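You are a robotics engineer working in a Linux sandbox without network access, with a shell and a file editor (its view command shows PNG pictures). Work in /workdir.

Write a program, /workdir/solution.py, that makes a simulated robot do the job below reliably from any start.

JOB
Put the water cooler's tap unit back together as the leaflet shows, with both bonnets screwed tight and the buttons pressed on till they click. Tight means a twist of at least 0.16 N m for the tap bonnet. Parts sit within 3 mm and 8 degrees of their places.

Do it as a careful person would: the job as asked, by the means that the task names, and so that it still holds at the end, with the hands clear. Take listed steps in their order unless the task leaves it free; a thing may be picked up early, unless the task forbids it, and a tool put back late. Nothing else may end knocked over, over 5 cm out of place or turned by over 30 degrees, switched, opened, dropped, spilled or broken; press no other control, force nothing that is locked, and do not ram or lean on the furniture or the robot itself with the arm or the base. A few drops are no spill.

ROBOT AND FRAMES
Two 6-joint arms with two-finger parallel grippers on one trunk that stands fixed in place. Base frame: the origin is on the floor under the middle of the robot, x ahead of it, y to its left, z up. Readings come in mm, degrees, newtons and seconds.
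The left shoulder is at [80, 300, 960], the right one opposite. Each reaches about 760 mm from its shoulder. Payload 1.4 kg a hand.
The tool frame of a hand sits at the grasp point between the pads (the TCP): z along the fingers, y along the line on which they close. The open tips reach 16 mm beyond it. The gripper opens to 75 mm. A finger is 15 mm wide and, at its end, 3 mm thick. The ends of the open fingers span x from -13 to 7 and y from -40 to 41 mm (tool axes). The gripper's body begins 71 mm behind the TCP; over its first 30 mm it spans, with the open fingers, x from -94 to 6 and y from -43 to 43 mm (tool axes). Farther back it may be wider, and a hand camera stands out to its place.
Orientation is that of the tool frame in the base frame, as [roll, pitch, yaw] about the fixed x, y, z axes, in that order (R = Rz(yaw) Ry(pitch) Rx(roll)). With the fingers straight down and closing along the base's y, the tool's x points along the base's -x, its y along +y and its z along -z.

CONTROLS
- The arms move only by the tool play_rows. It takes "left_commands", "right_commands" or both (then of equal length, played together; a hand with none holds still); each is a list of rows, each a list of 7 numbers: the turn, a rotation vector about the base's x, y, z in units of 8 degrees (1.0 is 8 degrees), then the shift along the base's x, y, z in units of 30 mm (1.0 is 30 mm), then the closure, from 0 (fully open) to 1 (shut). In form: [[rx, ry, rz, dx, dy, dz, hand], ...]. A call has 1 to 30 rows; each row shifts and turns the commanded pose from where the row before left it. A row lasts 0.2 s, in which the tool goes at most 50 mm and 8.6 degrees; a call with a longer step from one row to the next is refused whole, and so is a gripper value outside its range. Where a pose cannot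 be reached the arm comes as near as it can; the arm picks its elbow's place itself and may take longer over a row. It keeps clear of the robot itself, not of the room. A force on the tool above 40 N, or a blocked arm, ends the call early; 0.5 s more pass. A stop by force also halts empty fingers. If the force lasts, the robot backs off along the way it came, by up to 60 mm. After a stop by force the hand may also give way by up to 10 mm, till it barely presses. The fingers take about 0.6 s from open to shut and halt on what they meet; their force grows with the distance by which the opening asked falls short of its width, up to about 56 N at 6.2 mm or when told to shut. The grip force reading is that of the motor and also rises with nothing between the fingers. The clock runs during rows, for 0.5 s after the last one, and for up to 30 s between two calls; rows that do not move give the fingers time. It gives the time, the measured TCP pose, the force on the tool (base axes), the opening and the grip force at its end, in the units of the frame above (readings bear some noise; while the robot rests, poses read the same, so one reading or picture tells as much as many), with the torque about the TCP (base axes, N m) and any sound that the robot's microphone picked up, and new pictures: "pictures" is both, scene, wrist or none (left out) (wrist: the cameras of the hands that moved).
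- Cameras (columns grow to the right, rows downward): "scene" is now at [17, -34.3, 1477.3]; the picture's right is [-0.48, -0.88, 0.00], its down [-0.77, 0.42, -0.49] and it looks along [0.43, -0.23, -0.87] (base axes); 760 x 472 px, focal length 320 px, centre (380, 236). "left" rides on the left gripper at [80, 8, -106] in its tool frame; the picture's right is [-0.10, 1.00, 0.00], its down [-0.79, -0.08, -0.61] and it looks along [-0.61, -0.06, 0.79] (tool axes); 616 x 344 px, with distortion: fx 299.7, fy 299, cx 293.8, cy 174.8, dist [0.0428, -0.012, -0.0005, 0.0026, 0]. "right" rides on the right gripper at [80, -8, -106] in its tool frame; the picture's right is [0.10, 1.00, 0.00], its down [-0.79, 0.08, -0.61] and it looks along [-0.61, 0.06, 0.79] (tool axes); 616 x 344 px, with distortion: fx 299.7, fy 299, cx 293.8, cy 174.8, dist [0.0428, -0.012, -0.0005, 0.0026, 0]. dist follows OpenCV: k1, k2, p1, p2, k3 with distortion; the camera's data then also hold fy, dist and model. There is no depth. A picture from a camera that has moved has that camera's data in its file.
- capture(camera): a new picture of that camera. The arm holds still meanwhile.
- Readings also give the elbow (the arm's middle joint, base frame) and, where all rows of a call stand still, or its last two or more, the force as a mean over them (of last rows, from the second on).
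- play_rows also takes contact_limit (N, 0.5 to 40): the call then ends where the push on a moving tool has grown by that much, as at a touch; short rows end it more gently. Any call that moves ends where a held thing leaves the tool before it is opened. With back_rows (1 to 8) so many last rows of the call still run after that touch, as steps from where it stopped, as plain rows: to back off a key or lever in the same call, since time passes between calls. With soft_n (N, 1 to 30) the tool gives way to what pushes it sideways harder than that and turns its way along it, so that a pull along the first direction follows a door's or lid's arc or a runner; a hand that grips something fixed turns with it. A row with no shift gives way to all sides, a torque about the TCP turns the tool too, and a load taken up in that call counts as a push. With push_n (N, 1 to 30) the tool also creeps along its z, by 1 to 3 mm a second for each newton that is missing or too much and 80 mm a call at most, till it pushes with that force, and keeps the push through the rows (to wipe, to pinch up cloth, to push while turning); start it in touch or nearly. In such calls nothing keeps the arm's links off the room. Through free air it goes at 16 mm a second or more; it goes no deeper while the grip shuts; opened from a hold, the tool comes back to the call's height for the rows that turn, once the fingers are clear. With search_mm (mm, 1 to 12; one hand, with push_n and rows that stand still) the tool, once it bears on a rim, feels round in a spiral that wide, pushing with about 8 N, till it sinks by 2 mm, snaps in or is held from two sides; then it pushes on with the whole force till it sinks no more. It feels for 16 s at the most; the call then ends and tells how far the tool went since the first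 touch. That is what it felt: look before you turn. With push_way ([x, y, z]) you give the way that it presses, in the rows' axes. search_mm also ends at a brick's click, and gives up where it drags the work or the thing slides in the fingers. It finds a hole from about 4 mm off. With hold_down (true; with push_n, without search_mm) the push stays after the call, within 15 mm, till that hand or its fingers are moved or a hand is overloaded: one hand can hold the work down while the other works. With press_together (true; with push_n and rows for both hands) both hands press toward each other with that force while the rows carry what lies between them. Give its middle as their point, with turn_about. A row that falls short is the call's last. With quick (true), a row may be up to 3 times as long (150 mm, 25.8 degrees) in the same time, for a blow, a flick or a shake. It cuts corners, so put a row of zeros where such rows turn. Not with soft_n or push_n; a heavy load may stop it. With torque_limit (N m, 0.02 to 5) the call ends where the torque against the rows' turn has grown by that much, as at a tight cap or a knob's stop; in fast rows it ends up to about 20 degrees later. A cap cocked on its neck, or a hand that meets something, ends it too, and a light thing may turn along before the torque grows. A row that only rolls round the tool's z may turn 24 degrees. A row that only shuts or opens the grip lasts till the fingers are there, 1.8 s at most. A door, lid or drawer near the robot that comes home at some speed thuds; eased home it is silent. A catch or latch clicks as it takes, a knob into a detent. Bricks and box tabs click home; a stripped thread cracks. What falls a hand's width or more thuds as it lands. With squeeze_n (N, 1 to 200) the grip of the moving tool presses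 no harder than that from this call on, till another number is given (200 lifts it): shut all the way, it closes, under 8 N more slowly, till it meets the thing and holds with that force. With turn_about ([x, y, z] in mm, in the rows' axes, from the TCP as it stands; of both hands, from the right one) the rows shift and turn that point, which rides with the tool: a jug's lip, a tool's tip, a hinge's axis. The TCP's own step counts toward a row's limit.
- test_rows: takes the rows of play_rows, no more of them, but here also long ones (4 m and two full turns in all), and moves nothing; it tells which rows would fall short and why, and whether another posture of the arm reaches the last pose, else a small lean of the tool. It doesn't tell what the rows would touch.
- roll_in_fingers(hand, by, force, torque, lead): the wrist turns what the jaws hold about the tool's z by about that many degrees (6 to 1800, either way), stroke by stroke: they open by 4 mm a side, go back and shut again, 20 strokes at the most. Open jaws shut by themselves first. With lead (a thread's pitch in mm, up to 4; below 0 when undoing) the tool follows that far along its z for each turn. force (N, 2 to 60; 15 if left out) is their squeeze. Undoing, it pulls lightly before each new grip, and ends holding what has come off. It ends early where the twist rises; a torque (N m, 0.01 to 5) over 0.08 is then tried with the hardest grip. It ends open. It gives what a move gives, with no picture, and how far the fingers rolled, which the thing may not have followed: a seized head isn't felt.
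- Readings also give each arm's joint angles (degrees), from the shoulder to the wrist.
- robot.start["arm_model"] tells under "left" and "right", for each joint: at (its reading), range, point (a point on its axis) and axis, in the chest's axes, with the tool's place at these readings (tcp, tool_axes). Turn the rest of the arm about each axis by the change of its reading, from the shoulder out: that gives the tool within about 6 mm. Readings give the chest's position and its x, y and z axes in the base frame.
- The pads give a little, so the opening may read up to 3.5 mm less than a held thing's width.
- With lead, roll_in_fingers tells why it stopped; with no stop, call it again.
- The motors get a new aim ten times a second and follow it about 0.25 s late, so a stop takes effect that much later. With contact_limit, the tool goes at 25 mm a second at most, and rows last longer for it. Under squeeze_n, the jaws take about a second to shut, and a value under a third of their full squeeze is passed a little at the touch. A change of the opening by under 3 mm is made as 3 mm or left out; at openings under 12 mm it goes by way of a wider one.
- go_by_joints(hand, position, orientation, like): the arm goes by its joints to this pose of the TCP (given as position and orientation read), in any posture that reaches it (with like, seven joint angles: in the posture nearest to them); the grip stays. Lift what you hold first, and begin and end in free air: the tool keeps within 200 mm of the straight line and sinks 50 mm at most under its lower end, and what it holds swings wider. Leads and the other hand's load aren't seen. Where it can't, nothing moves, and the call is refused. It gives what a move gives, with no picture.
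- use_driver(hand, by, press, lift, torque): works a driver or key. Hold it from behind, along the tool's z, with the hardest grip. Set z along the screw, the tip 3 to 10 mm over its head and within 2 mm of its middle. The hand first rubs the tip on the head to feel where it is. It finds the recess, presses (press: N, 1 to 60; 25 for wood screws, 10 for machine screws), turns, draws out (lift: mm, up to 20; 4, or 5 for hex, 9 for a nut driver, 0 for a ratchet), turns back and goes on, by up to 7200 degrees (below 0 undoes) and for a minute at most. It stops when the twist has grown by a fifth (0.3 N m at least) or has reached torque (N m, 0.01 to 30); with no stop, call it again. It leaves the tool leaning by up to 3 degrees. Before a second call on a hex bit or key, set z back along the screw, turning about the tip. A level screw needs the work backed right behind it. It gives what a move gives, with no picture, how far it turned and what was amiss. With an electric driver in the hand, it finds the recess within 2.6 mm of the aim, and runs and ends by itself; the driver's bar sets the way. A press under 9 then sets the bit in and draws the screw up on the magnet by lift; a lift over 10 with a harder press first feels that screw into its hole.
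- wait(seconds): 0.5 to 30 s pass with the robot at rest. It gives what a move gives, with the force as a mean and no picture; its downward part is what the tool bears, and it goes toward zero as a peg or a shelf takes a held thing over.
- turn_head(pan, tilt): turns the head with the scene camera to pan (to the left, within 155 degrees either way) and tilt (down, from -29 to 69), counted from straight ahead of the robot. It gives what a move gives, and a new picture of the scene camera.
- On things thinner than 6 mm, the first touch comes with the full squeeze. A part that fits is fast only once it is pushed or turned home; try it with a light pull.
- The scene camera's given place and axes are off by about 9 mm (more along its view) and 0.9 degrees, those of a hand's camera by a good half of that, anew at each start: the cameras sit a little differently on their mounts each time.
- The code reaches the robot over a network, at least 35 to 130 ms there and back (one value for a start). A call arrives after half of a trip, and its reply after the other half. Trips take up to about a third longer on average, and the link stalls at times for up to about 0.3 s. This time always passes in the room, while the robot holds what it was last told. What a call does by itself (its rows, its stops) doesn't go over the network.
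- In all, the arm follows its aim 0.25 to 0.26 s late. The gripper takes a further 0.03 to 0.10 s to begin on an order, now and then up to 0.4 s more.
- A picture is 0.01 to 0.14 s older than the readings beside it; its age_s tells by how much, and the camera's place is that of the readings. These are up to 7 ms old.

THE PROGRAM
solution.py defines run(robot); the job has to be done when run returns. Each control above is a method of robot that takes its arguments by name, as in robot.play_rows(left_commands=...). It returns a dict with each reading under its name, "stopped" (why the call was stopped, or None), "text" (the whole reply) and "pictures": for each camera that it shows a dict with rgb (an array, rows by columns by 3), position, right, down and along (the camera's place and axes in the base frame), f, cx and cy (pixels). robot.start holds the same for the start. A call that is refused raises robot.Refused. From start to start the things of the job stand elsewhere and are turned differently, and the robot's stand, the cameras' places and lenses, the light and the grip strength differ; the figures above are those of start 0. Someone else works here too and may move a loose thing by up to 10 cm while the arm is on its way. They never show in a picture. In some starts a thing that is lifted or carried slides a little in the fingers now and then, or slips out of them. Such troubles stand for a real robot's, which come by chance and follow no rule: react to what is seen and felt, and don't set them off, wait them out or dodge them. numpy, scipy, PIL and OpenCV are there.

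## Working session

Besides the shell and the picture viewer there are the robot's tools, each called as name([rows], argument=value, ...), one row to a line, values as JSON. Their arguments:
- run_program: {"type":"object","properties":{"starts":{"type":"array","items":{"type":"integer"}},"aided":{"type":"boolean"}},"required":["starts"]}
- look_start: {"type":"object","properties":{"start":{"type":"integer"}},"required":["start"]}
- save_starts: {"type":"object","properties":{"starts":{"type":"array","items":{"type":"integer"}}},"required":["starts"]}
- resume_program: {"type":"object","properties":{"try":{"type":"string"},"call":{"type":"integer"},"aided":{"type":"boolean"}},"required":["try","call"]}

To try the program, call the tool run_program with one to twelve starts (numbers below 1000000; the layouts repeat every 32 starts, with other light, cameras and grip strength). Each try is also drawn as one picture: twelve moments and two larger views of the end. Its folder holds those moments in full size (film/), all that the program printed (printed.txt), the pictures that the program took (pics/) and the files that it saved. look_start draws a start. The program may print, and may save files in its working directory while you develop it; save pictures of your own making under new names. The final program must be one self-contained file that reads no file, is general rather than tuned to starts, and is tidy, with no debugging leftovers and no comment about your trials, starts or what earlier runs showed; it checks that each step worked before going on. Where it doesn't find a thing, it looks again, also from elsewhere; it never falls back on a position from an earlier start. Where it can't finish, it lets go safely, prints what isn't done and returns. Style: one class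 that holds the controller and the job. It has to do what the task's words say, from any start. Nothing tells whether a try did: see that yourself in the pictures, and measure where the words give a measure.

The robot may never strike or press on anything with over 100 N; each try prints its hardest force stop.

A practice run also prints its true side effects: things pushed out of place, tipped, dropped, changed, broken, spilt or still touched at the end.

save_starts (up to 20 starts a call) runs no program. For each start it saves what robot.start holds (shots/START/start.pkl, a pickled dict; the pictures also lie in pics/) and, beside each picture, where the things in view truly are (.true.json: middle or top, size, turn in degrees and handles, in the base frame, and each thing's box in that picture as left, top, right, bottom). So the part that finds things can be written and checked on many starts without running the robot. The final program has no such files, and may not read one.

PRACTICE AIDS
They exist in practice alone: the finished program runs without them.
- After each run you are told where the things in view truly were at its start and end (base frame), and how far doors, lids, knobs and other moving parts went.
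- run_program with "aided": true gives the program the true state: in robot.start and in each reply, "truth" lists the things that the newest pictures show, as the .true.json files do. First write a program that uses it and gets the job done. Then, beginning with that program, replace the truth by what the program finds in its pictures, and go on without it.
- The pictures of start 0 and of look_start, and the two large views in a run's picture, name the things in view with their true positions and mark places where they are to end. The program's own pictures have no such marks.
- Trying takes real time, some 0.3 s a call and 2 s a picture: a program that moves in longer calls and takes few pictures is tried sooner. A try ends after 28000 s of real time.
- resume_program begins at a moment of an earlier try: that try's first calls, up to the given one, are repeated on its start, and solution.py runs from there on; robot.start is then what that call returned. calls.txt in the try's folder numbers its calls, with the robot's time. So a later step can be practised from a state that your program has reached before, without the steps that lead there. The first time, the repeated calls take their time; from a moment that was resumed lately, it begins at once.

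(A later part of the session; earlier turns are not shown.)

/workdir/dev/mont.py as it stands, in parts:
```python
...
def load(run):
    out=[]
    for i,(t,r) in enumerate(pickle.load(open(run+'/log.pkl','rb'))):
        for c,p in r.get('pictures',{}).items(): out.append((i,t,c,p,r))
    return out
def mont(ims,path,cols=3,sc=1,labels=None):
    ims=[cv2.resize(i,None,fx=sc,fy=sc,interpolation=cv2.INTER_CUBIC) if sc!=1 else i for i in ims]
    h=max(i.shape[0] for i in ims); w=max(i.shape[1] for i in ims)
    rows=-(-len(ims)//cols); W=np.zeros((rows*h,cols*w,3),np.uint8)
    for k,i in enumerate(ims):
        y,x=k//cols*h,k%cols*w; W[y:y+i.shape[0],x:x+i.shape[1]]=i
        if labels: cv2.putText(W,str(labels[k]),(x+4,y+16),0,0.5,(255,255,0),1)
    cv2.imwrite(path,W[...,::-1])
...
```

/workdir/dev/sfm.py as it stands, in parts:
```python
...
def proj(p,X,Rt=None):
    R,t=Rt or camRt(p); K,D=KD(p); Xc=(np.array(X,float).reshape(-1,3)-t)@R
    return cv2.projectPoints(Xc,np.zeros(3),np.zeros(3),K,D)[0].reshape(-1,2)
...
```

```bash
cd /workdir && cat runs/007*/printed.txt
```

```text
arr t 5.9 pos [477.4 102.  959.9] err [-2.6  2.  -0.1] jerr [-0.13 -0.63  0.83 -0.11 -0.19 -0.27] F [-0.5, 0.5, -0.4]
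wait t 8.5 pos [477.5 101.9 959.9] err [-2.5  1.9 -0.1] jerr [-0.12 -0.6   0.79 -0.1  -0.18 -0.26] F [-0.7, 1.3, -0.7]
wait t 11.1 pos [477.6 101.8 960. ] err [-2.4  1.8  0. ] jerr [-0.11 -0.57  0.73 -0.06 -0.18 -0.26] F [-0.3, 0.5, -0.4]
wait t 13.7 pos [477.6 101.7 960. ] err [-2.4  1.7  0. ] jerr [-0.1  -0.56  0.72 -0.06 -0.17 -0.25] F [0.1, 1.3, 0.0]
ax0 1 t 14.6 pos [477.7 101.7 960. ] err [-3.3  1.7  0. ] jerr [-0.05 -0.75  0.98 -0.13 -0.14 -0.2 ] F [-0.4, 0.6, -0.4]
ax0 1 t 15.4 pos [479.5 101.7 960.2] err [-2.5  1.7  0.2] jerr [-0.08 -0.75  1.02 -0.37 -0.1  -0.15] F [-0.8, 0.3, -0.3]
ax0 1 t 16.2 pos [481.4 101.1 961.3] err [-1.6  1.1  1.3] jerr [-0.04 -0.7   0.78 -0.38 -0.02 -0.04] F [-1.5, 0.4, -1.2]
ax0 1 t 17.1 pos [482.2 101.2 961.3] err [-1.8  1.2  1.3] jerr [-0.04 -0.75  0.86 -0.4  -0.02 -0.04] F [-0.6, 1.3, -0.5]
ax0 1 t 17.9 pos [483.  101.  961.3] err [-2.   1.   1.3] jerr [-0.01 -0.86  1.05 -0.59 -0.   -0.01] F [-1.3, 0.5, 0.3]
ax0 1 t 18.7 pos [484.2 100.3 961.6] err [-1.8  0.3  1.6] jerr [ 0.07 -0.67  0.69 -0.31  0.04  0.06] F [-1.3, 0.1, -0.9]
ax0 1 t 19.5 pos [485.4 100.6 961.7] err [-1.6  0.6  1.7] jerr [ 0.02 -0.75  0.81 -0.46  0.01  0.02] F [-1.4, 0.6, -0.6]
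ax0 -1 t 20.4 pos [485.2 100.3 961.8] err [-0.8  0.3  1.8] jerr [ 0.01 -0.56  0.52 -0.36  0.01  0.01] F [-0.7, 0.6, 0.0]
ax0 -1 t 21.2 pos [485.1 100.1 961.9] err [0.1 0.1 1.9] jerr [-0.02 -0.36  0.23 -0.27 -0.01 -0.02] F [-0.3, 1.0, -0.2]
ax0 -1 t 22.0 pos [484.5  98.9 962. ] err [ 0.5 -1.1  2. ] jerr [ 0.1  -0.17 -0.06 -0.17 -0.   -0.01] F [0.3, -1.4, 0.1]
ax0 -1 t 23.0 pos [483.1  99.3 960.3] err [ 0.1 -0.7  0.3] jerr [ 0.05 -0.   -0.02 -0.07 -0.08 -0.12] F [0.8, -0.9, 0.2]
ax0 -1 t 23.9 pos [482.9 100.  959.4] err [ 0.9  0.  -0.6] jerr [-0.07  0.19 -0.13 -0.06 -0.1  -0.14] F [-0.2, 1.0, 0.5]
ax0 -1 t 24.7 pos [482.4  99.8 958.7] err [ 1.4 -0.2 -1.3] jerr [-0.07  0.41 -0.31 -0.   -0.1  -0.14] F [-0.1, 0.1, 0.5]
ax0 -1 t 25.5 pos [481.5  99.5 958.2] err [ 1.5 -0.5 -1.8] jerr [-0.06  0.56 -0.44  0.08 -0.15 -0.21] F [1.1, 0.1, 0.4]
ax1 1 t 26.4 pos [481.2 101.4 956.6] err [ 1.2  0.4 -3.4] jerr [-0.12  0.7  -0.38  0.19 -0.07 -0.1 ] F [1.7, -0.7, 1.6]
ax1 1 t 27.2 pos [479.9 101.7 956.4] err [-0.1 -0.3 -3.6] jerr [ 0.03  0.51 -0.08  0.07 -0.04 -0.06] F [2.2, -0.5, -0.3]
ax1 1 t 28.0 pos [480.2 102.2 956.2] err [ 0.2 -0.8 -3.8] jerr [ 0.09  0.7  -0.34  0.23  0.05  0.07] F [0.6, 0.6, -0.4]
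ax1 1 t 28.9 pos [480.2 102.7 956.3] err [ 0.2 -1.3 -3.7] jerr [ 0.15  0.75 -0.42  0.27  0.08  0.13] F [0.5, 0.1, 0.6]
ax1 1 t 29.7 pos [480.4 103.  956.2] err [ 0.4 -2.  -3.8] jerr [ 0.24  0.86 -0.55  0.29  0.19  0.28] F [0.4, 0.4, 1.3]
ax1 1 t 30.5 pos [480.4 103.2 956.2] err [ 0.4 -2.8 -3.8] jerr [ 0.35  0.93 -0.65  0.32  0.25  0.37] F [0.5, -0.8, -0.2]
ax1 1 t 31.4 pos [480.7 104.4 956. ] err [ 0.7 -2.6 -4. ] jerr [ 0.32  0.97 -0.66  0.28  0.3   0.43] F [1.3, -0.5, 0.8]
ax1 -1 t 32.2 pos [480.7 104.4 956. ] err [ 0.7 -1.6 -4. ] jerr [ 0.19  0.88 -0.54  0.25  0.22  0.32] F [0.6, -0.8, -0.9]
ax1 -1 t 33.0 pos [480.6 104.2 955.9] err [ 0.6 -0.8 -4.1] jerr [ 0.08  0.79 -0.39  0.2   0.1   0.15] F [0.4, -0.9, -0.3]
ax1 -1 t 33.8 pos [480.4 104.  955.9] err [ 0.4  0.  -4.1] jerr [-0.01  0.68 -0.23  0.15  0.05  0.07] F [1.1, -0.8, -0.2]
ax1 -1 t 34.7 pos [480.  103.2 955.9] err [ 0.   0.2 -4.1] jerr [-0.03  0.58 -0.09  0.12 -0.02 -0.02] F [0.0, -0.1, 0.3]
ax1 -1 t 35.5 pos [479.8 102.8 956. ] err [-0.2  0.8 -4. ] jerr [-0.09  0.48  0.02  0.1  -0.05 -0.07] F [0.5, 0.9, -1.1]
ax1 -1 t 36.4 pos [479.6 102.5 956.1] err [-0.4  1.5 -3.9] jerr [-0.18  0.36  0.15  0.08 -0.16 -0.23] F [0.1, 0.5, 0.6]
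ax1 -1 t 37.2 pos [479.5 102.1 956. ] err [-0.5  2.1 -4. ] jerr [-0.24  0.29  0.27  0.03 -0.14 -0.2 ] F [-0.5, 0.0, -0.7]
ax2 1 t 38.0 pos [479.2 101.  956.2] err [-0.8  1.  -4.8] jerr [-0.14  0.35  0.38 -0.13 -0.24 -0.19] F [0.0, 0.2, -1.3]
ax2 1 t 38.9 pos [479.6 100.6 957.4] err [-0.4  0.6 -4.6] jerr [-0.11  0.38  0.33 -0.21 -0.22 -0.17] F [-1.1, 1.0, -0.3]
ax2 1 t 39.7 pos [479.4 100.5 957.7] err [-0.6  0.5 -5.3] jerr [-0.08  0.36  0.52 -0.38 -0.21 -0.15] F [-0.1, 0.6, -0.9]
ax2 1 t 40.5 pos [480.1 100.3 960. ] err [ 0.1  0.3 -4. ] jerr [-0.1   0.32  0.35 -0.37 -0.22 -0.16] F [-0.6, 0.6, -0.2]
ax2 1 t 41.3 pos [479.5 100.6 960.5] err [-0.5  0.6 -4.5] jerr [-0.1   0.26  0.5  -0.37 -0.22 -0.16] F [-0.9, 0.7, -0.5]
ax2 1 t 42.2 pos [480.2 100.3 962.1] err [ 0.2  0.3 -3.9] jerr [-0.11  0.42  0.15 -0.17 -0.22 -0.17] F [-0.1, 0.7, -0.4]
ax2 1 t 43.0 pos [479.9 100.3 962.1] err [-0.1  0.3 -4.9] jerr [-0.09  0.46  0.29 -0.25 -0.21 -0.15] F [-1.0, 0.3, 0.0]
ax2 -1 t 43.8 pos [479.9 100.2 962.1] err [-0.1  0.2 -3.9] jerr [-0.08  0.46  0.06 -0.02 -0.2  -0.14] F [-0.5, 0.6, 0.7]
ax2 -1 t 44.7 pos [480.1 100.5 962.2] err [ 0.1  0.5 -2.8] jerr [-0.11  0.36 -0.02  0.05 -0.17 -0.09] F [0.7, -0.8, -0.1]
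ax2 -1 t 45.5 pos [480.2 100.1 962.1] err [ 0.2  0.1 -1.9] jerr [-0.08  0.4  -0.28  0.27 -0.2  -0.15] F [0.6, 0.0, 0.3]
ax2 -1 t 46.3 pos [480.3 100.6 961.1] err [ 0.3  0.6 -1.9] jerr [-0.14  0.38 -0.24  0.26 -0.18 -0.11] F [0.4, -0.2, 1.3]
ax2 -1 t 47.2 pos [480.4 100.1 960.9] err [ 0.4  0.1 -1.1] jerr [-0.09  0.34 -0.34  0.29 -0.21 -0.16] F [0.2, -0.8, 0.0]
ax2 -1 t 48.0 pos [480.1 100.6 959.7] err [ 0.1  0.6 -1.3] jerr [-0.12  0.32 -0.3   0.38 -0.17 -0.1 ] F [-0.5, 0.1, 0.8]
ax2 -1 t 48.8 pos [480.  100.6 959.6] err [ 0.   0.6 -0.4] jerr [-0.12  0.28 -0.45  0.57 -0.17 -0.1 ] F [1.8, -0.1, 0.1]
big ax0 1 t 50.3 pos [497.5  98.7 963.2] err [-2.5 -1.3  3.2] jerr [ 0.37 -0.79  0.56 -0.17  0.43  0.46] F [-2.5, 0.8, 0.3]
big ax0 -1 t 51.7 pos [481.1 100.6 954.7] err [ 1.1  0.6 -5.3] jerr [-0.2   0.95 -0.42  0.27 -0.28 -0.24] F [0.8, -0.4, 0.1]
big ax1 1 t 53.1 pos [480.4 118.3 955.4] err [ 0.4 -1.7 -4.6] jerr [ 0.3   0.99 -0.6   0.4   0.46  0.48] F [1.8, -0.7, -0.1]
big ax1 -1 t 54.7 pos [479.1 101.4 962.3] err [-0.9  1.4  2.3] jerr [-0.22 -0.61  0.43 -0.12 -0.38 -0.26] F [-1.6, 0.8, 0.4]
big ax2 1 t 56.2 pos [479.3 101.1 980. ] err [-0.7  1.1  0. ] jerr [-0.19 -0.34  0.5  -0.26 -0.37 -0.24] F [-1.3, 1.6, -1.1]
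big ax2 -1 t 57.6 pos [479.1 101.  963.7] err [-0.9  1.   3.7] jerr [-0.17 -0.68  0.25  0.03 -0.35 -0.22] F [1.2, -0.5, 0.3]
0 74.9 0.1 58.9
0.2 60.0 0.1 60.3
0.4 45.1 0.0 61.7
0.5 37.9 0.1 63.2
0.6 30.0 0.0 64.6
0.7 23.0 0.1 66.2
0.8 14.9 0.0 67.5
0.9 7.9 0.0 68.9
1 0.0 44.9 70.4
unreachable right None [380, -130, 900] [  28.51    2.43  124.54   35.8    79.71 -129.93] 0.00020580134483389313
```

```bash
cd /workdir && python3 - <<'E'
import sys; sys.path.insert(0,'dev')
from sfm import *
L=load('runs/007_start3')
ims=[];lab=[]
for k,(i,t,c,p,r) in enumerate(L):
    if t!='gripper': continue
    im=np.clip(255*(p['rgb']/max(60,np.percentile(p['rgb'],99)))**.6,0,255).astype(np.uint8)
    im=cv2.resize(im,None,fx=3,fy=3,interpolation=cv2.INTER_CUBIC)
    P=np.array(r['right_position']);R=Rot.from_euler('xyz',r['right_orientation'],degrees=True).as_matrix()
    for ax,col in zip(range(3),[(255,0,0),(0,255,0),(0,0,255)]):
        uv=proj(p,[P,P+20*R[:,ax]])*3+1; cv2.line(im,tuple(uv[0].astype(int)),tuple(uv[1].astype(int)),col,1)
    ims.append(im[0:850,560:1250][::-1,::-1].copy()); lab.append(k)
mont(ims[:6],'/tmp/a.png',3,1,lab)
mont([np.clip(255*(l[3]['rgb']/255)**.55,0,255).astype(np.uint8)[40:400,300:760] for l in L if l[1]=='scene'],'/tmp/b.png',3,1.5)
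E
```

```text
(no output)
```

View /tmp/a.png

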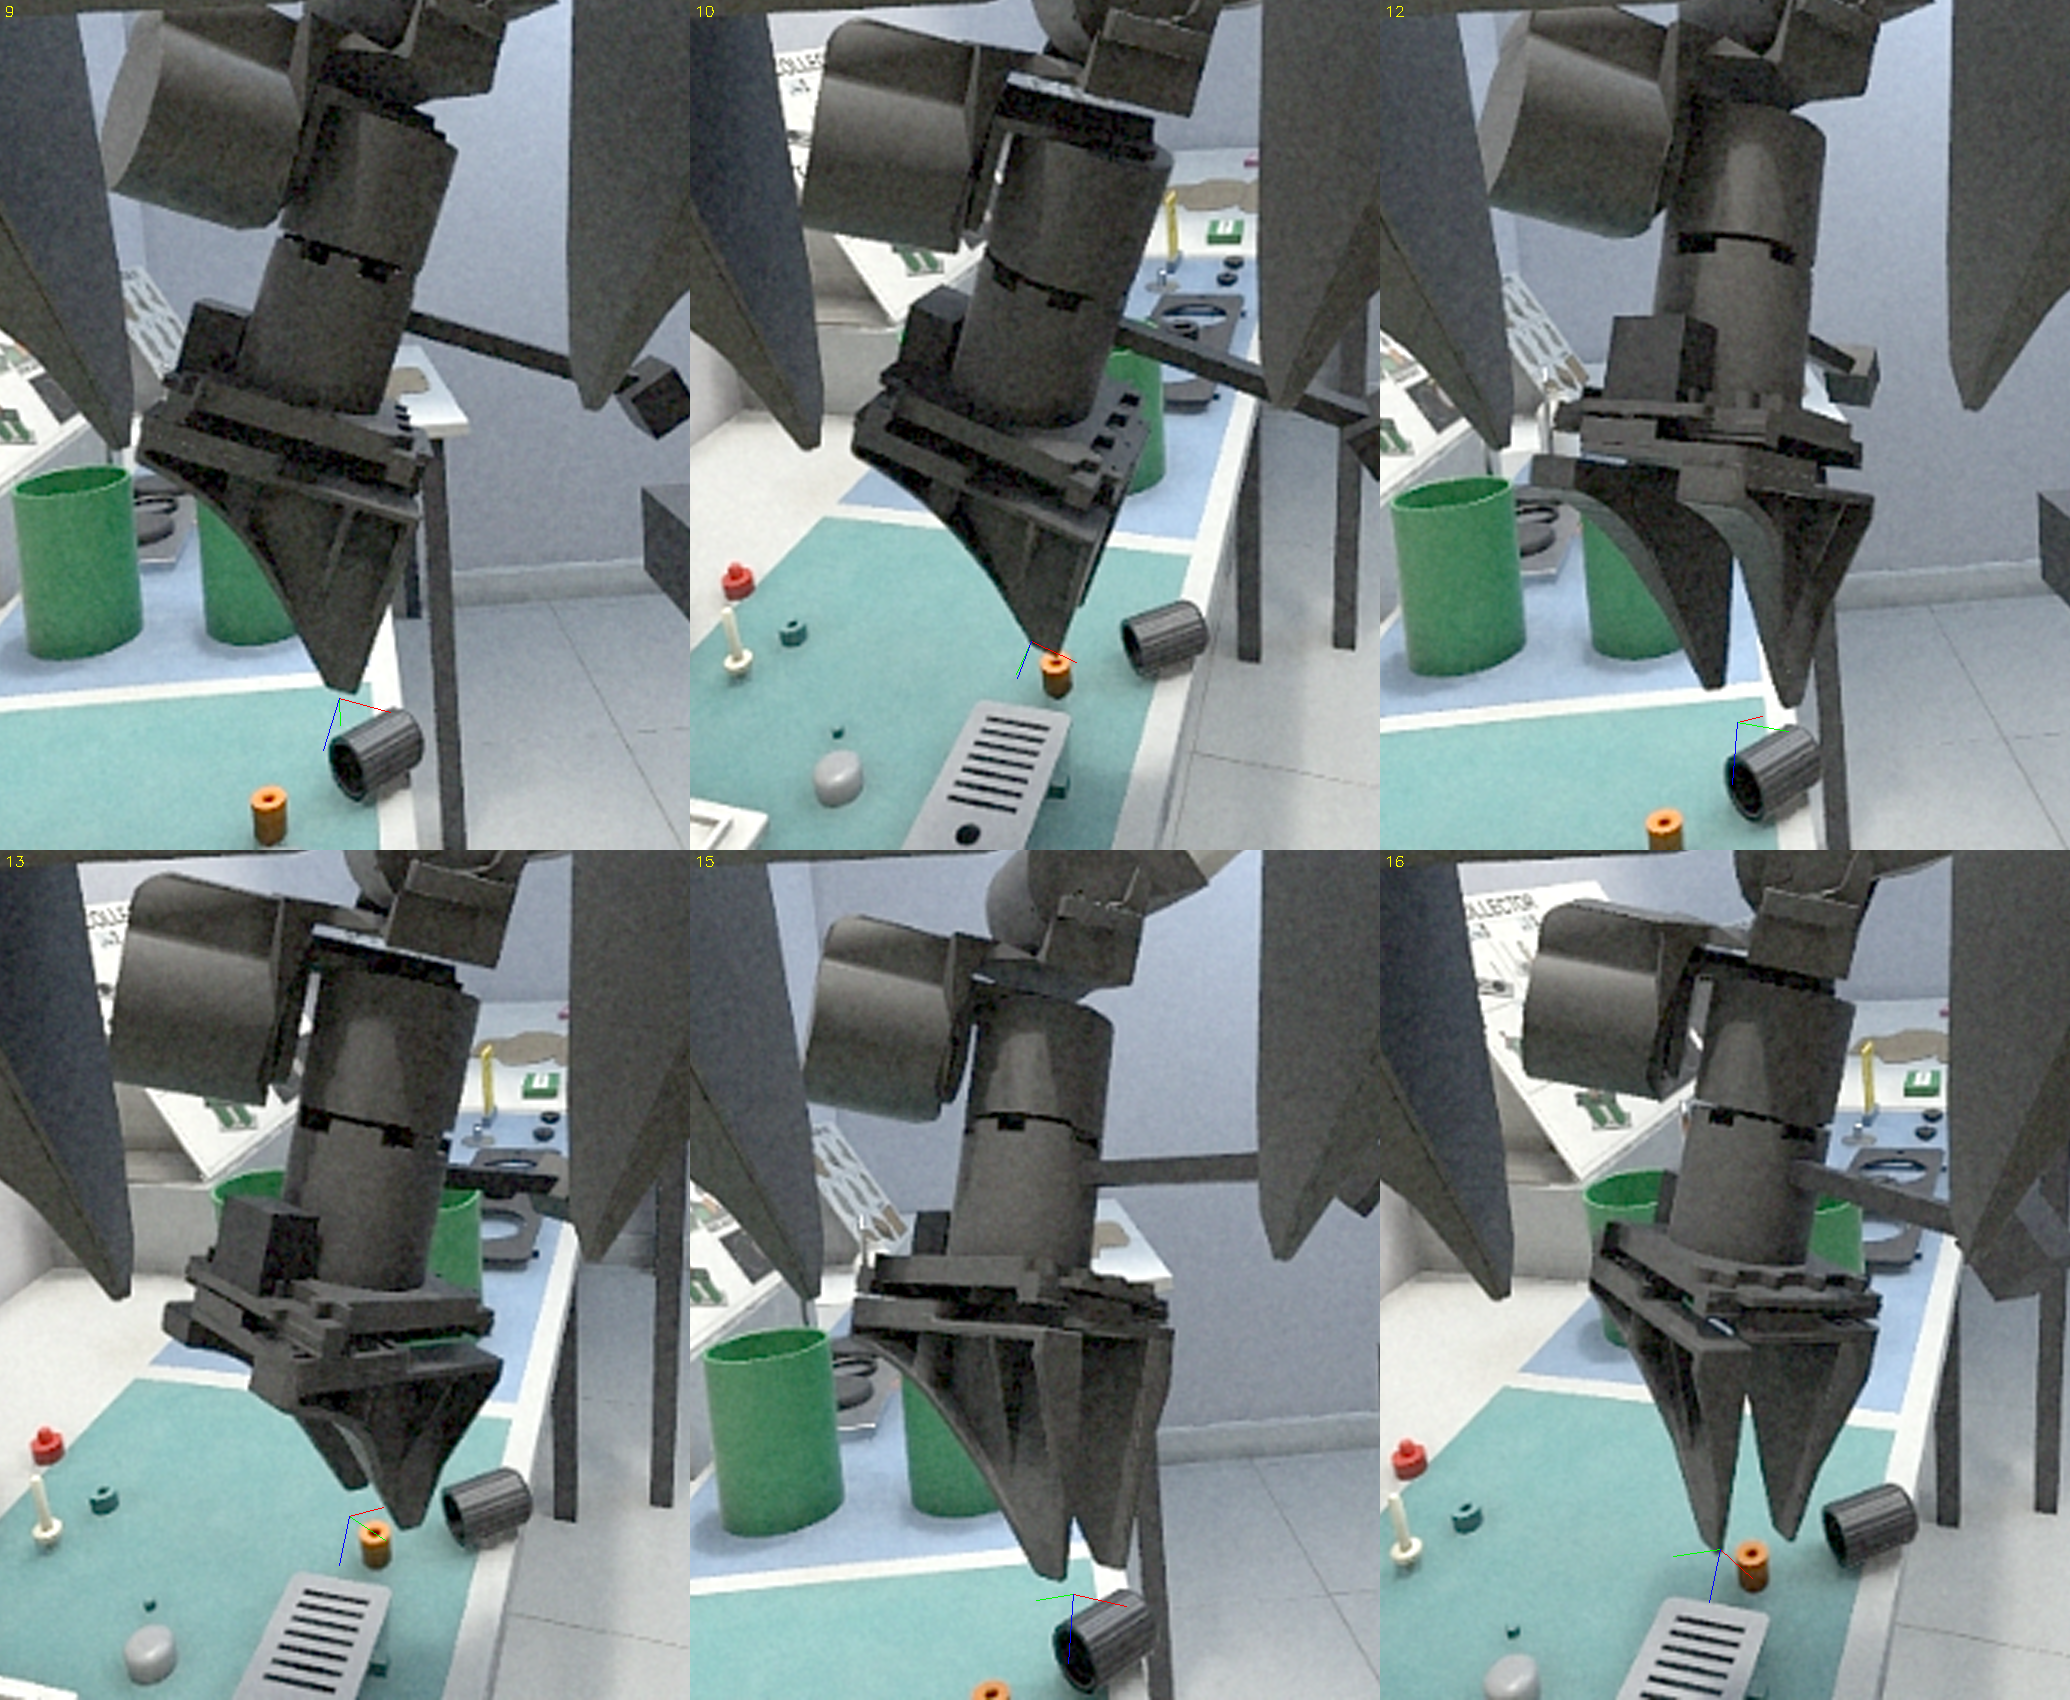

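View /tmp/b.png

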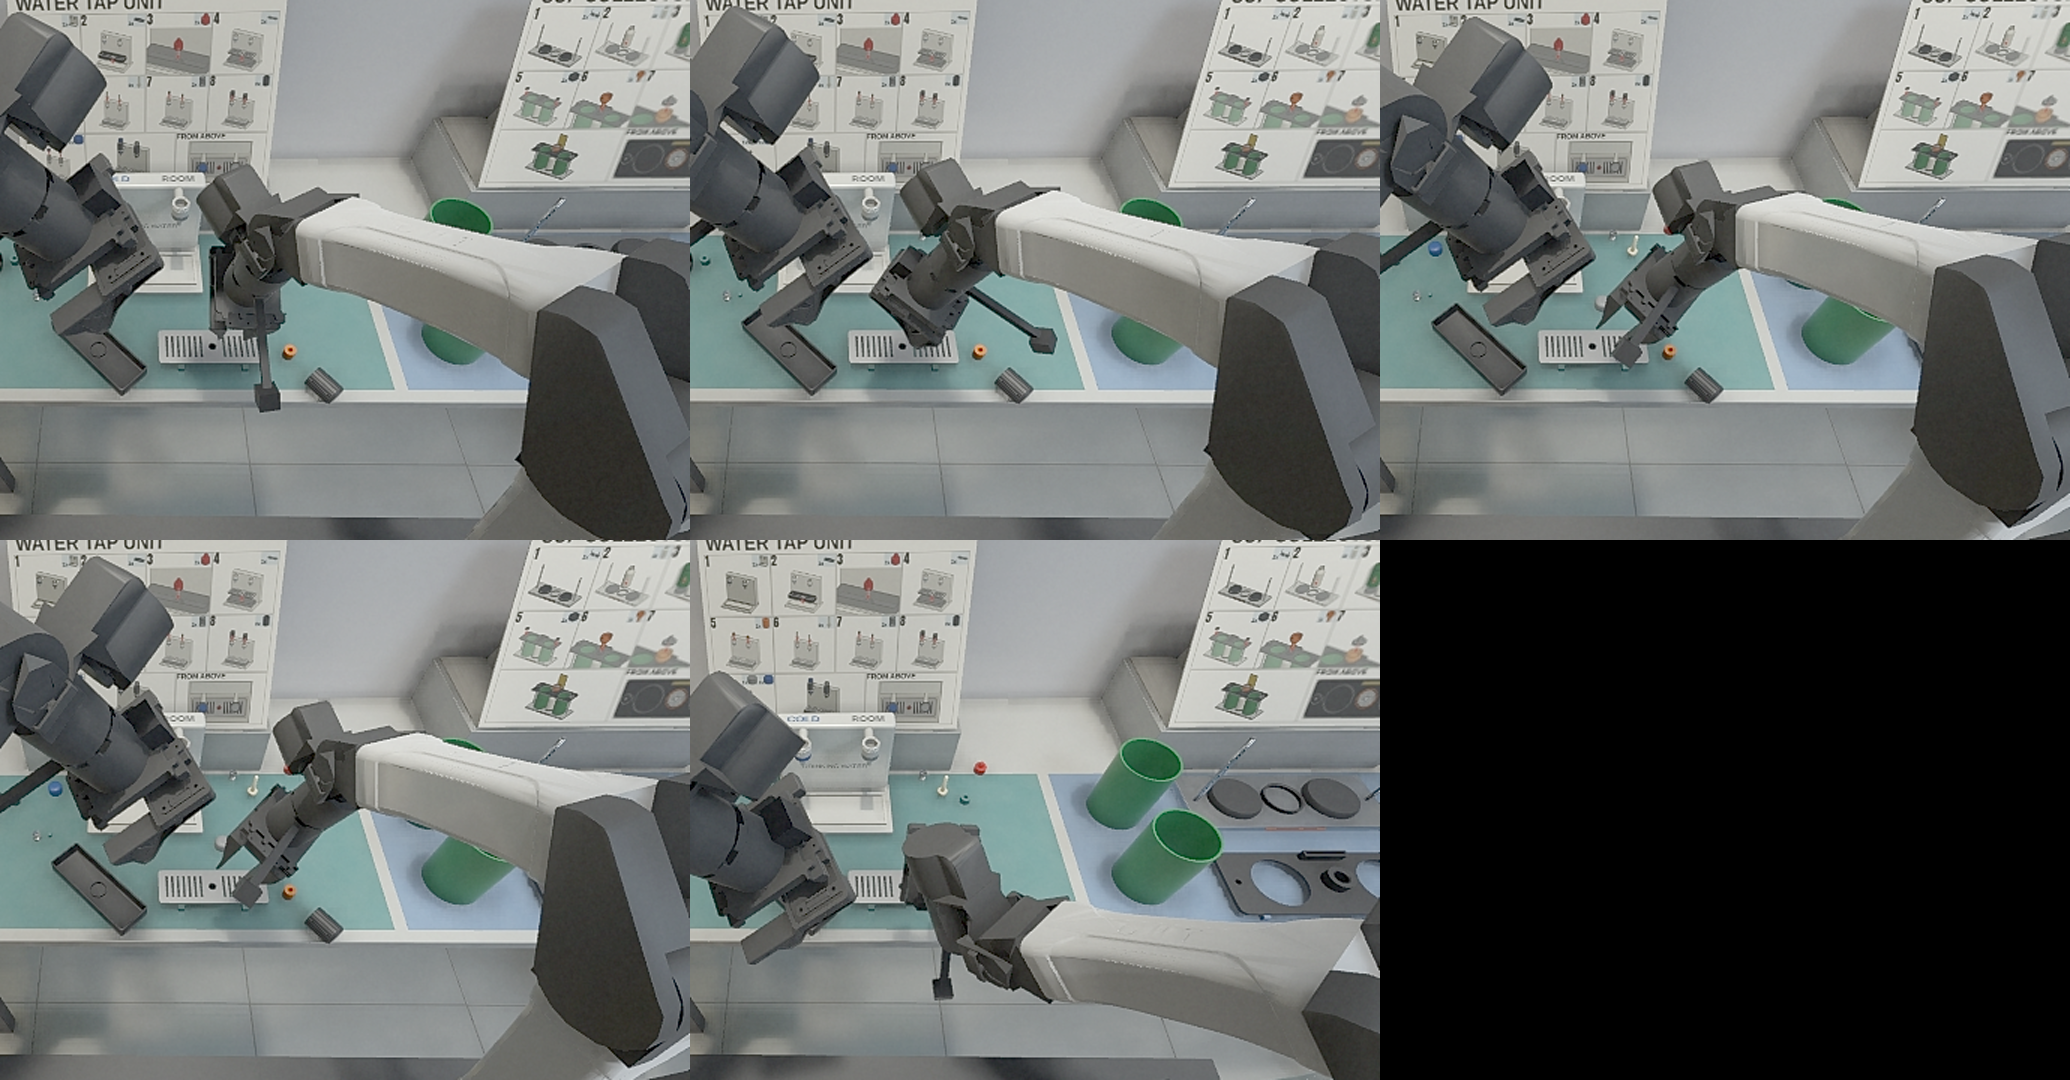

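```bash
cd /workdir
python3 - <<'E'
import sys; sys.path.insert(0,'dev')
from sfm import *
L=load('runs/007_start3')
for l in L[:9]: print(l[4]['left_position'],l[4]['left_orientation'],l[4]['left_opening'])
ims=[]
for k in (0,2,4,8):
    p=L[k][3]
    im=np.clip(255*(p['rgb']/max(60,np.percentile(p['rgb'],99)))**.55,0,255).astype(np.uint8)
    ims.append(cv2.resize(im[110:344,50:560],None,fx=2,fy=2,interpolation=cv2.INTER_CUBIC))
mont(ims,'/tmp/a.png',2)
E
```

```text
[479.1, 101.0, 963.6] [-179.8, 35.3, 154.9] 74.9
[479.3, 101.0, 963.1] [-179.9, 35.4, 154.9] 60.0
[479.3, 101.4, 962.4] [-179.8, 35.3, 155.0] 45.1
[479.6, 101.5, 962.5] [-180.0, 35.4, 154.9] 37.9
[479.5, 101.4, 962.4] [-180.0, 35.4, 154.9] 30.0
[479.5, 101.4, 962.3] [-180.0, 35.4, 154.9] 23.0
[479.5, 101.4, 962.2] [180.0, 35.3, 154.9] 14.9
[479.4, 101.4, 962.2] [180.0, 35.3, 154.9] 7.9
[479.4, 101.4, 962.1] [180.0, 35.3, 154.9] 0.0
```

View /tmp/a.png

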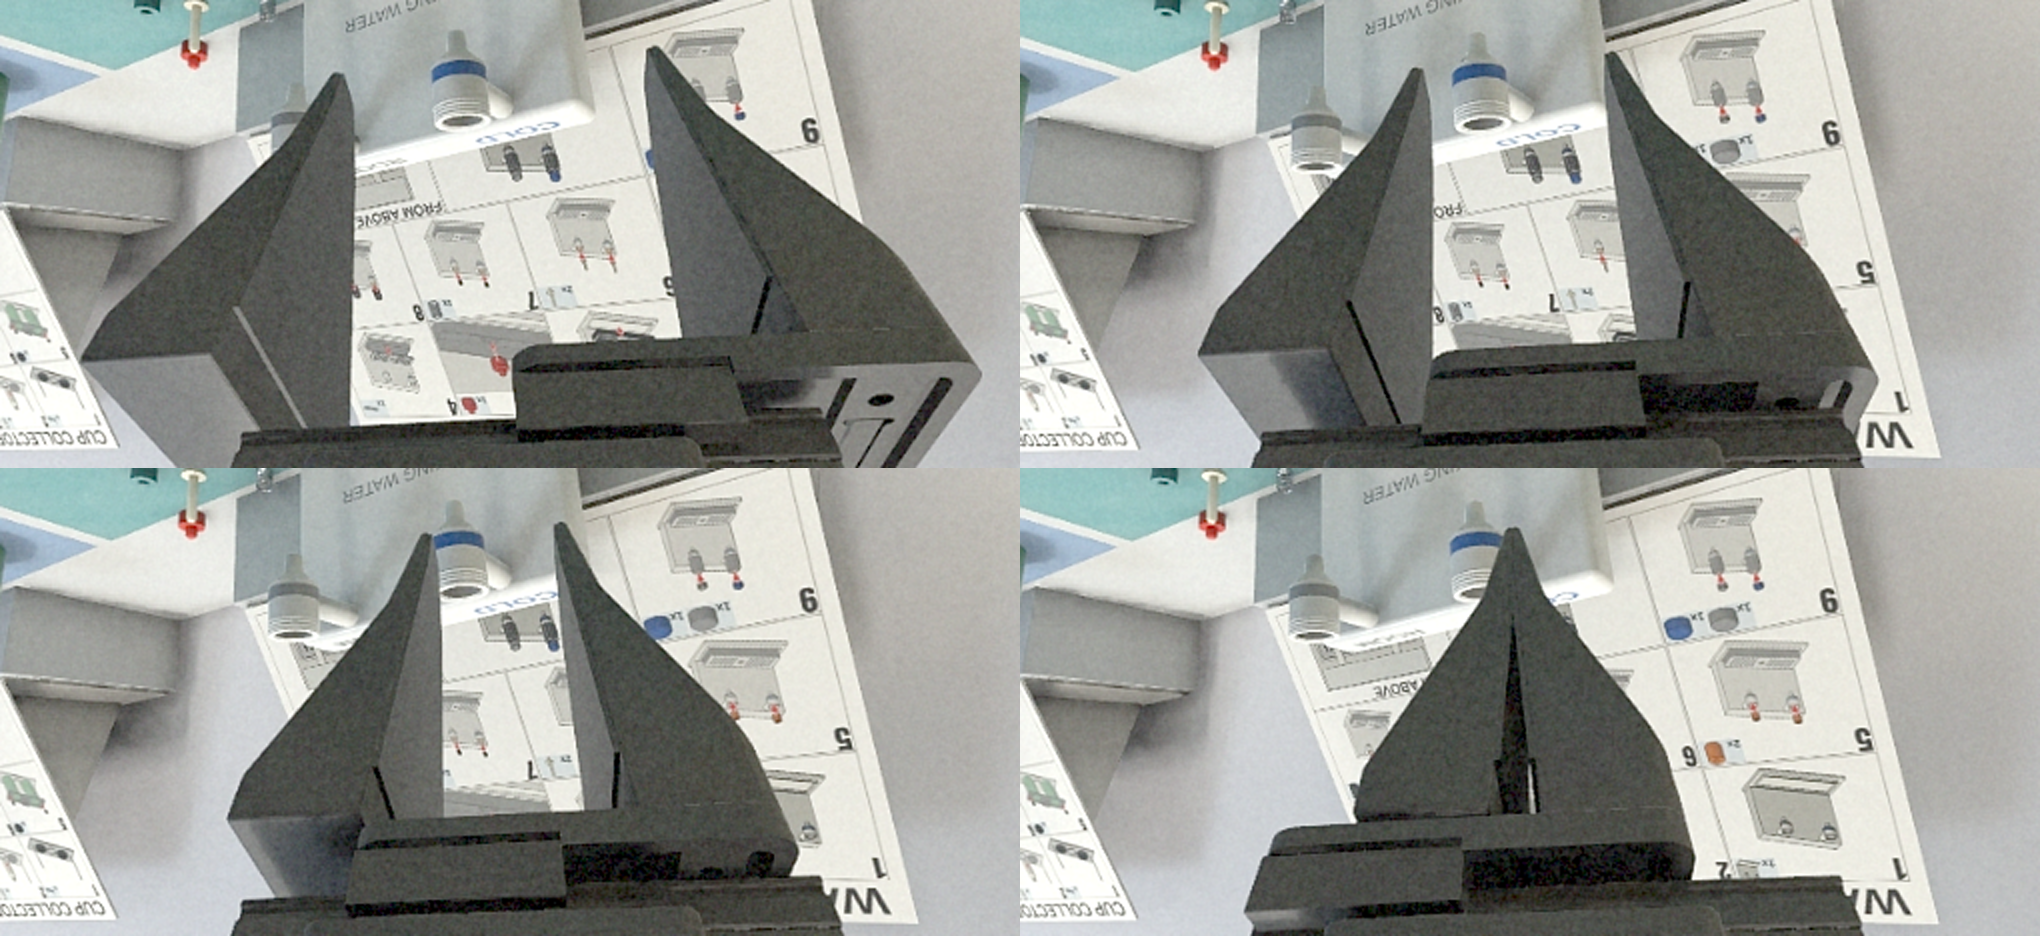

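```bash
cd /workdir; ls; ls dev runs; cat dev/kin.py; cat dev/base1.py
```

```text
all_starts.txt
dev
pics
runs
shots
solution.py
start0
tools_list.py
dev:
ba.py
ba2.py
base0.py
base1.py
kin.py
mont.py
sfm.py

runs:
002_start1
004_start1
005_start13
006_start13
007_start3
import numpy as np
from scipy.spatial.transform import Rotation as Rot
np.set_printoptions(precision=2,suppress=True,linewidth=200)
DOWN=np.array([[-1.,0,0],[0,1,0],[0,0,-1]])
def rot(ax,deg): return Rot.from_euler(ax,deg,degrees=True).as_matrix()
def rv(v): return Rot.from_rotvec(v).as_matrix()
def axrot(a,t):
    x,y,z=a; c=np.cos(t); s=np.sin(t); C=1-c
    return np.array([[c+x*x*C,x*y*C-z*s,x*z*C+y*s],[y*x*C+z*s,c+y*y*C,y*z*C-x*s],[z*x*C-y*s,z*y*C+x*s,c+z*z*C]])
J=[0,1,3,4,5,6]
class Arm:
    def __init__(s,start,h):
        m=start['arm_model'][h]; c=np.array(start['chest position']); A=np.array(start['chest axes']).T
        s.at=np.array(m['at'])[J]; s.rng=np.array(m['range'])[J]
        s.pt=np.array(m['point'])[J]@A.T+c; s.ax=np.array(m['axis'])[J]@A.T; s.ax/=np.linalg.norm(s.ax,axis=1)[:,None]
        s.tcp=A@np.array(m['tcp'])+c; T=A@np.array(m['tool_axes']).T; u,_,v=np.linalg.svd(T); s.R0=u@v
    def fk(s,q,full=False):
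        R=np.eye(3); t=np.zeros(3); P=[];X=[]
        for i in range(6):
            P.append(R@s.pt[i]+t); X.append(R@s.ax[i])
            Ri=axrot(s.ax[i],np.radians(q[i]-s.at[i])); t=R@(s.pt[i]-Ri@s.pt[i])+t; R=R@Ri
        p=R@s.tcp+t; R=R@s.R0
        return (p,R,np.array(P),np.array(X)) if full else (p,R)
    def jac(s,q):
        p,R,P,X=s.fk(q,True)
        return np.vstack([np.cross(X,p-P).T,X.T])
    def ik(s,p,R,q0=None,it=40):
        q=np.array(s.seed(p) if q0 is None else q0,float)
        for _ in range(it):
            p1,R1,P,X=s.fk(q,True)
            e=np.r_[p-p1,200*Rot.from_matrix(R@R1.T).as_rotvec()]
            if np.abs(e).max()<0.02: break
            Jm=np.vstack([np.cross(X,p1-P).T,200*X.T])
            d=np.degrees(np.linalg.solve(Jm.T@Jm+25*np.eye(6),Jm.T@e))
            q+=d*min(1,25/np.abs(d).max())
            q[2]=max(q[2],15)
        return q,np.linalg.norm(e)
    def seed(s,p):
        d=p-s.pt[0]; az=np.degrees(np.arctan2(d[1],d[0]))*np.sign(s.ax[0][2])
        return np.array([az,40,80,40,90,0.])
    def margin(s,q):
        lo=s.rng[:,0].copy(); lo[2]=18
        return np.minimum(q-lo,s.rng[:,1]-q)
import pickle
CAM={'left':np.array([80,8,-106.]),'right':np.array([80,-8,-106.])}
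CAMR={'left':np.array([[-.10,1,0],[-.79,-.08,-.61],[-.61,-.06,.79]]),'right':np.array([[.10,1,0],[-.79,.08,-.61],[-.61,.06,.79]])}
def toolR(az,tilt,roll=0,side=0): return rot('z',az)@rot('y',-tilt)@rot('x',side)@DOWN@rot('z',roll)
class B:
    def __init__(s,robot):
        s.r=robot; s.last=dict(robot.start); s.grip={'left':0.,'right':0.}; s.log=[]
        s.arm={h:Arm(robot.start,h) for h in s.grip}
        s.cmd={h:s.pose(h) for h in s.grip}; s.quiet=False
    def pose(s,h):
        return np.array(s.last[h+'_position'],float), Rot.from_euler('xyz',s.last[h+'_orientation'],degrees=True).as_matrix()
    def q(s,h): return np.array(s.last[h+'_joint angles'])[J]
    def keep(s,res,tag=''):
        s.last={**s.last,**res}; s.log.append((tag,{**s.last,'pictures':res.get('pictures',{}),'cmd':dict(s.cmd)})); return res
    def rows(s,h,rows,tag='',**k):
        p,R=s.cmd[h]
        for r in rows: p=p+30*np.array(r[3:6]); R=rv(np.radians(8*np.array(r[:3])))@R
        s.cmd[h]=(p,R)
        res=s.keep(s.r.play_rows(**{h+'_commands':[[float(v) for v in r] for r in rows]},**k),tag)
        if 'out of reach' in res['text'] or res['stopped']:
            print('   !!',res['stopped'],[l for l in res['text'].split('\n') if 'reach' in l])
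        return res
    def rel(s,h,d,w=(0,0,0),step=35,n=None,hold=0,**k):
        d=np.array(d,float); w=np.array(w,float)
        n=n or int(max(1,np.ceil(np.linalg.norm(d)/step),np.ceil(np.linalg.norm(w)/7.5)))
        return s.rows(h,[list(w/8/n)+list(d/30/n)+[s.grip[h]]]*n+[[0]*6+[s.grip[h]]]*hold,**k)
    def go(s,h,p,R,**k):
        p0,R0=s.cmd[h]
        res=s.rel(h,np.array(p)-p0,Rot.from_matrix(R@R0.T).as_rotvec(degrees=True),**k)
        p1,R1=s.pose(h)
        if not s.quiet: print('go',h,k.get('tag',''),np.array(p),'err',p1-p,Rot.from_matrix(R1@R.T).as_rotvec(degrees=True),res[h+'_force'],res['time_s'])
        return res
    def goj(s,h,p,R,**k):
        a=s.arm[h]; q0,_=a.ik(*s.cmd[h],s.q(h)); q1,e=a.ik(np.array(p,float),R)
        if e>.5 or a.margin(q1).min()<3: print('unreachable',h,k.get('tag'),p,q1,e); return None
        n=int(max(1,np.ceil(np.abs(q1-q0).max()/5)))
        while True:
            P=[s.cmd[h]]+[a.fk(q0+(q1-q0)*(i+1)/n) for i in range(n-1)]+[(np.array(p,float),R)]
            rows=[list(Rot.from_matrix(b[1]@c[1].T).as_rotvec(degrees=True)/8)+list((b[0]-c[0])/30)+[s.grip[h]] for c,b in zip(P,P[1:])]
            A=np.array(rows)
            if np.linalg.norm(A[:,:3],axis=1).max()<1 and np.linalg.norm(A[:,3:6],axis=1).max()<1.3: break
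            n+=1
        rows+=[[0]*6+[s.grip[h]]]*2
        while len(rows)>30: s.rows(h,rows[:28]); rows=rows[28:]
        res=s.rows(h,rows,**k)
        p1,R1=s.pose(h)
        if not s.quiet: print('goj',h,k.get('tag',''),np.array(p),'err',p1-p,Rot.from_matrix(R1@R.T).as_rotvec(degrees=True),res[h+'_force'],res['time_s'])
        return res
    def az(s,h,p): 
        d=np.array(p)-s.arm[h].pt[0]; return np.degrees(np.arctan2(d[1],d[0]))
    def lookpose(s,h,pt,d,R,v=-0.2,u=0):
        ray=R@(CAMR[h].T@np.array([u,v,1.])); ray/=np.linalg.norm(ray)
        return np.array(pt)-ray*d-R@CAM[h]
    def look(s,h,pt,d,R,v=-0.2,u=0,tag='',zmin=0):
        p=s.lookpose(h,pt,d,R,v,u)
        if p[2]<zmin: print('too low',tag,p); return
        return s.goj(h,p,R,pictures='wrist',tag=tag)
    def save(s,name='log.pkl'): pickle.dump(s.log,open(name,'wb'))
```

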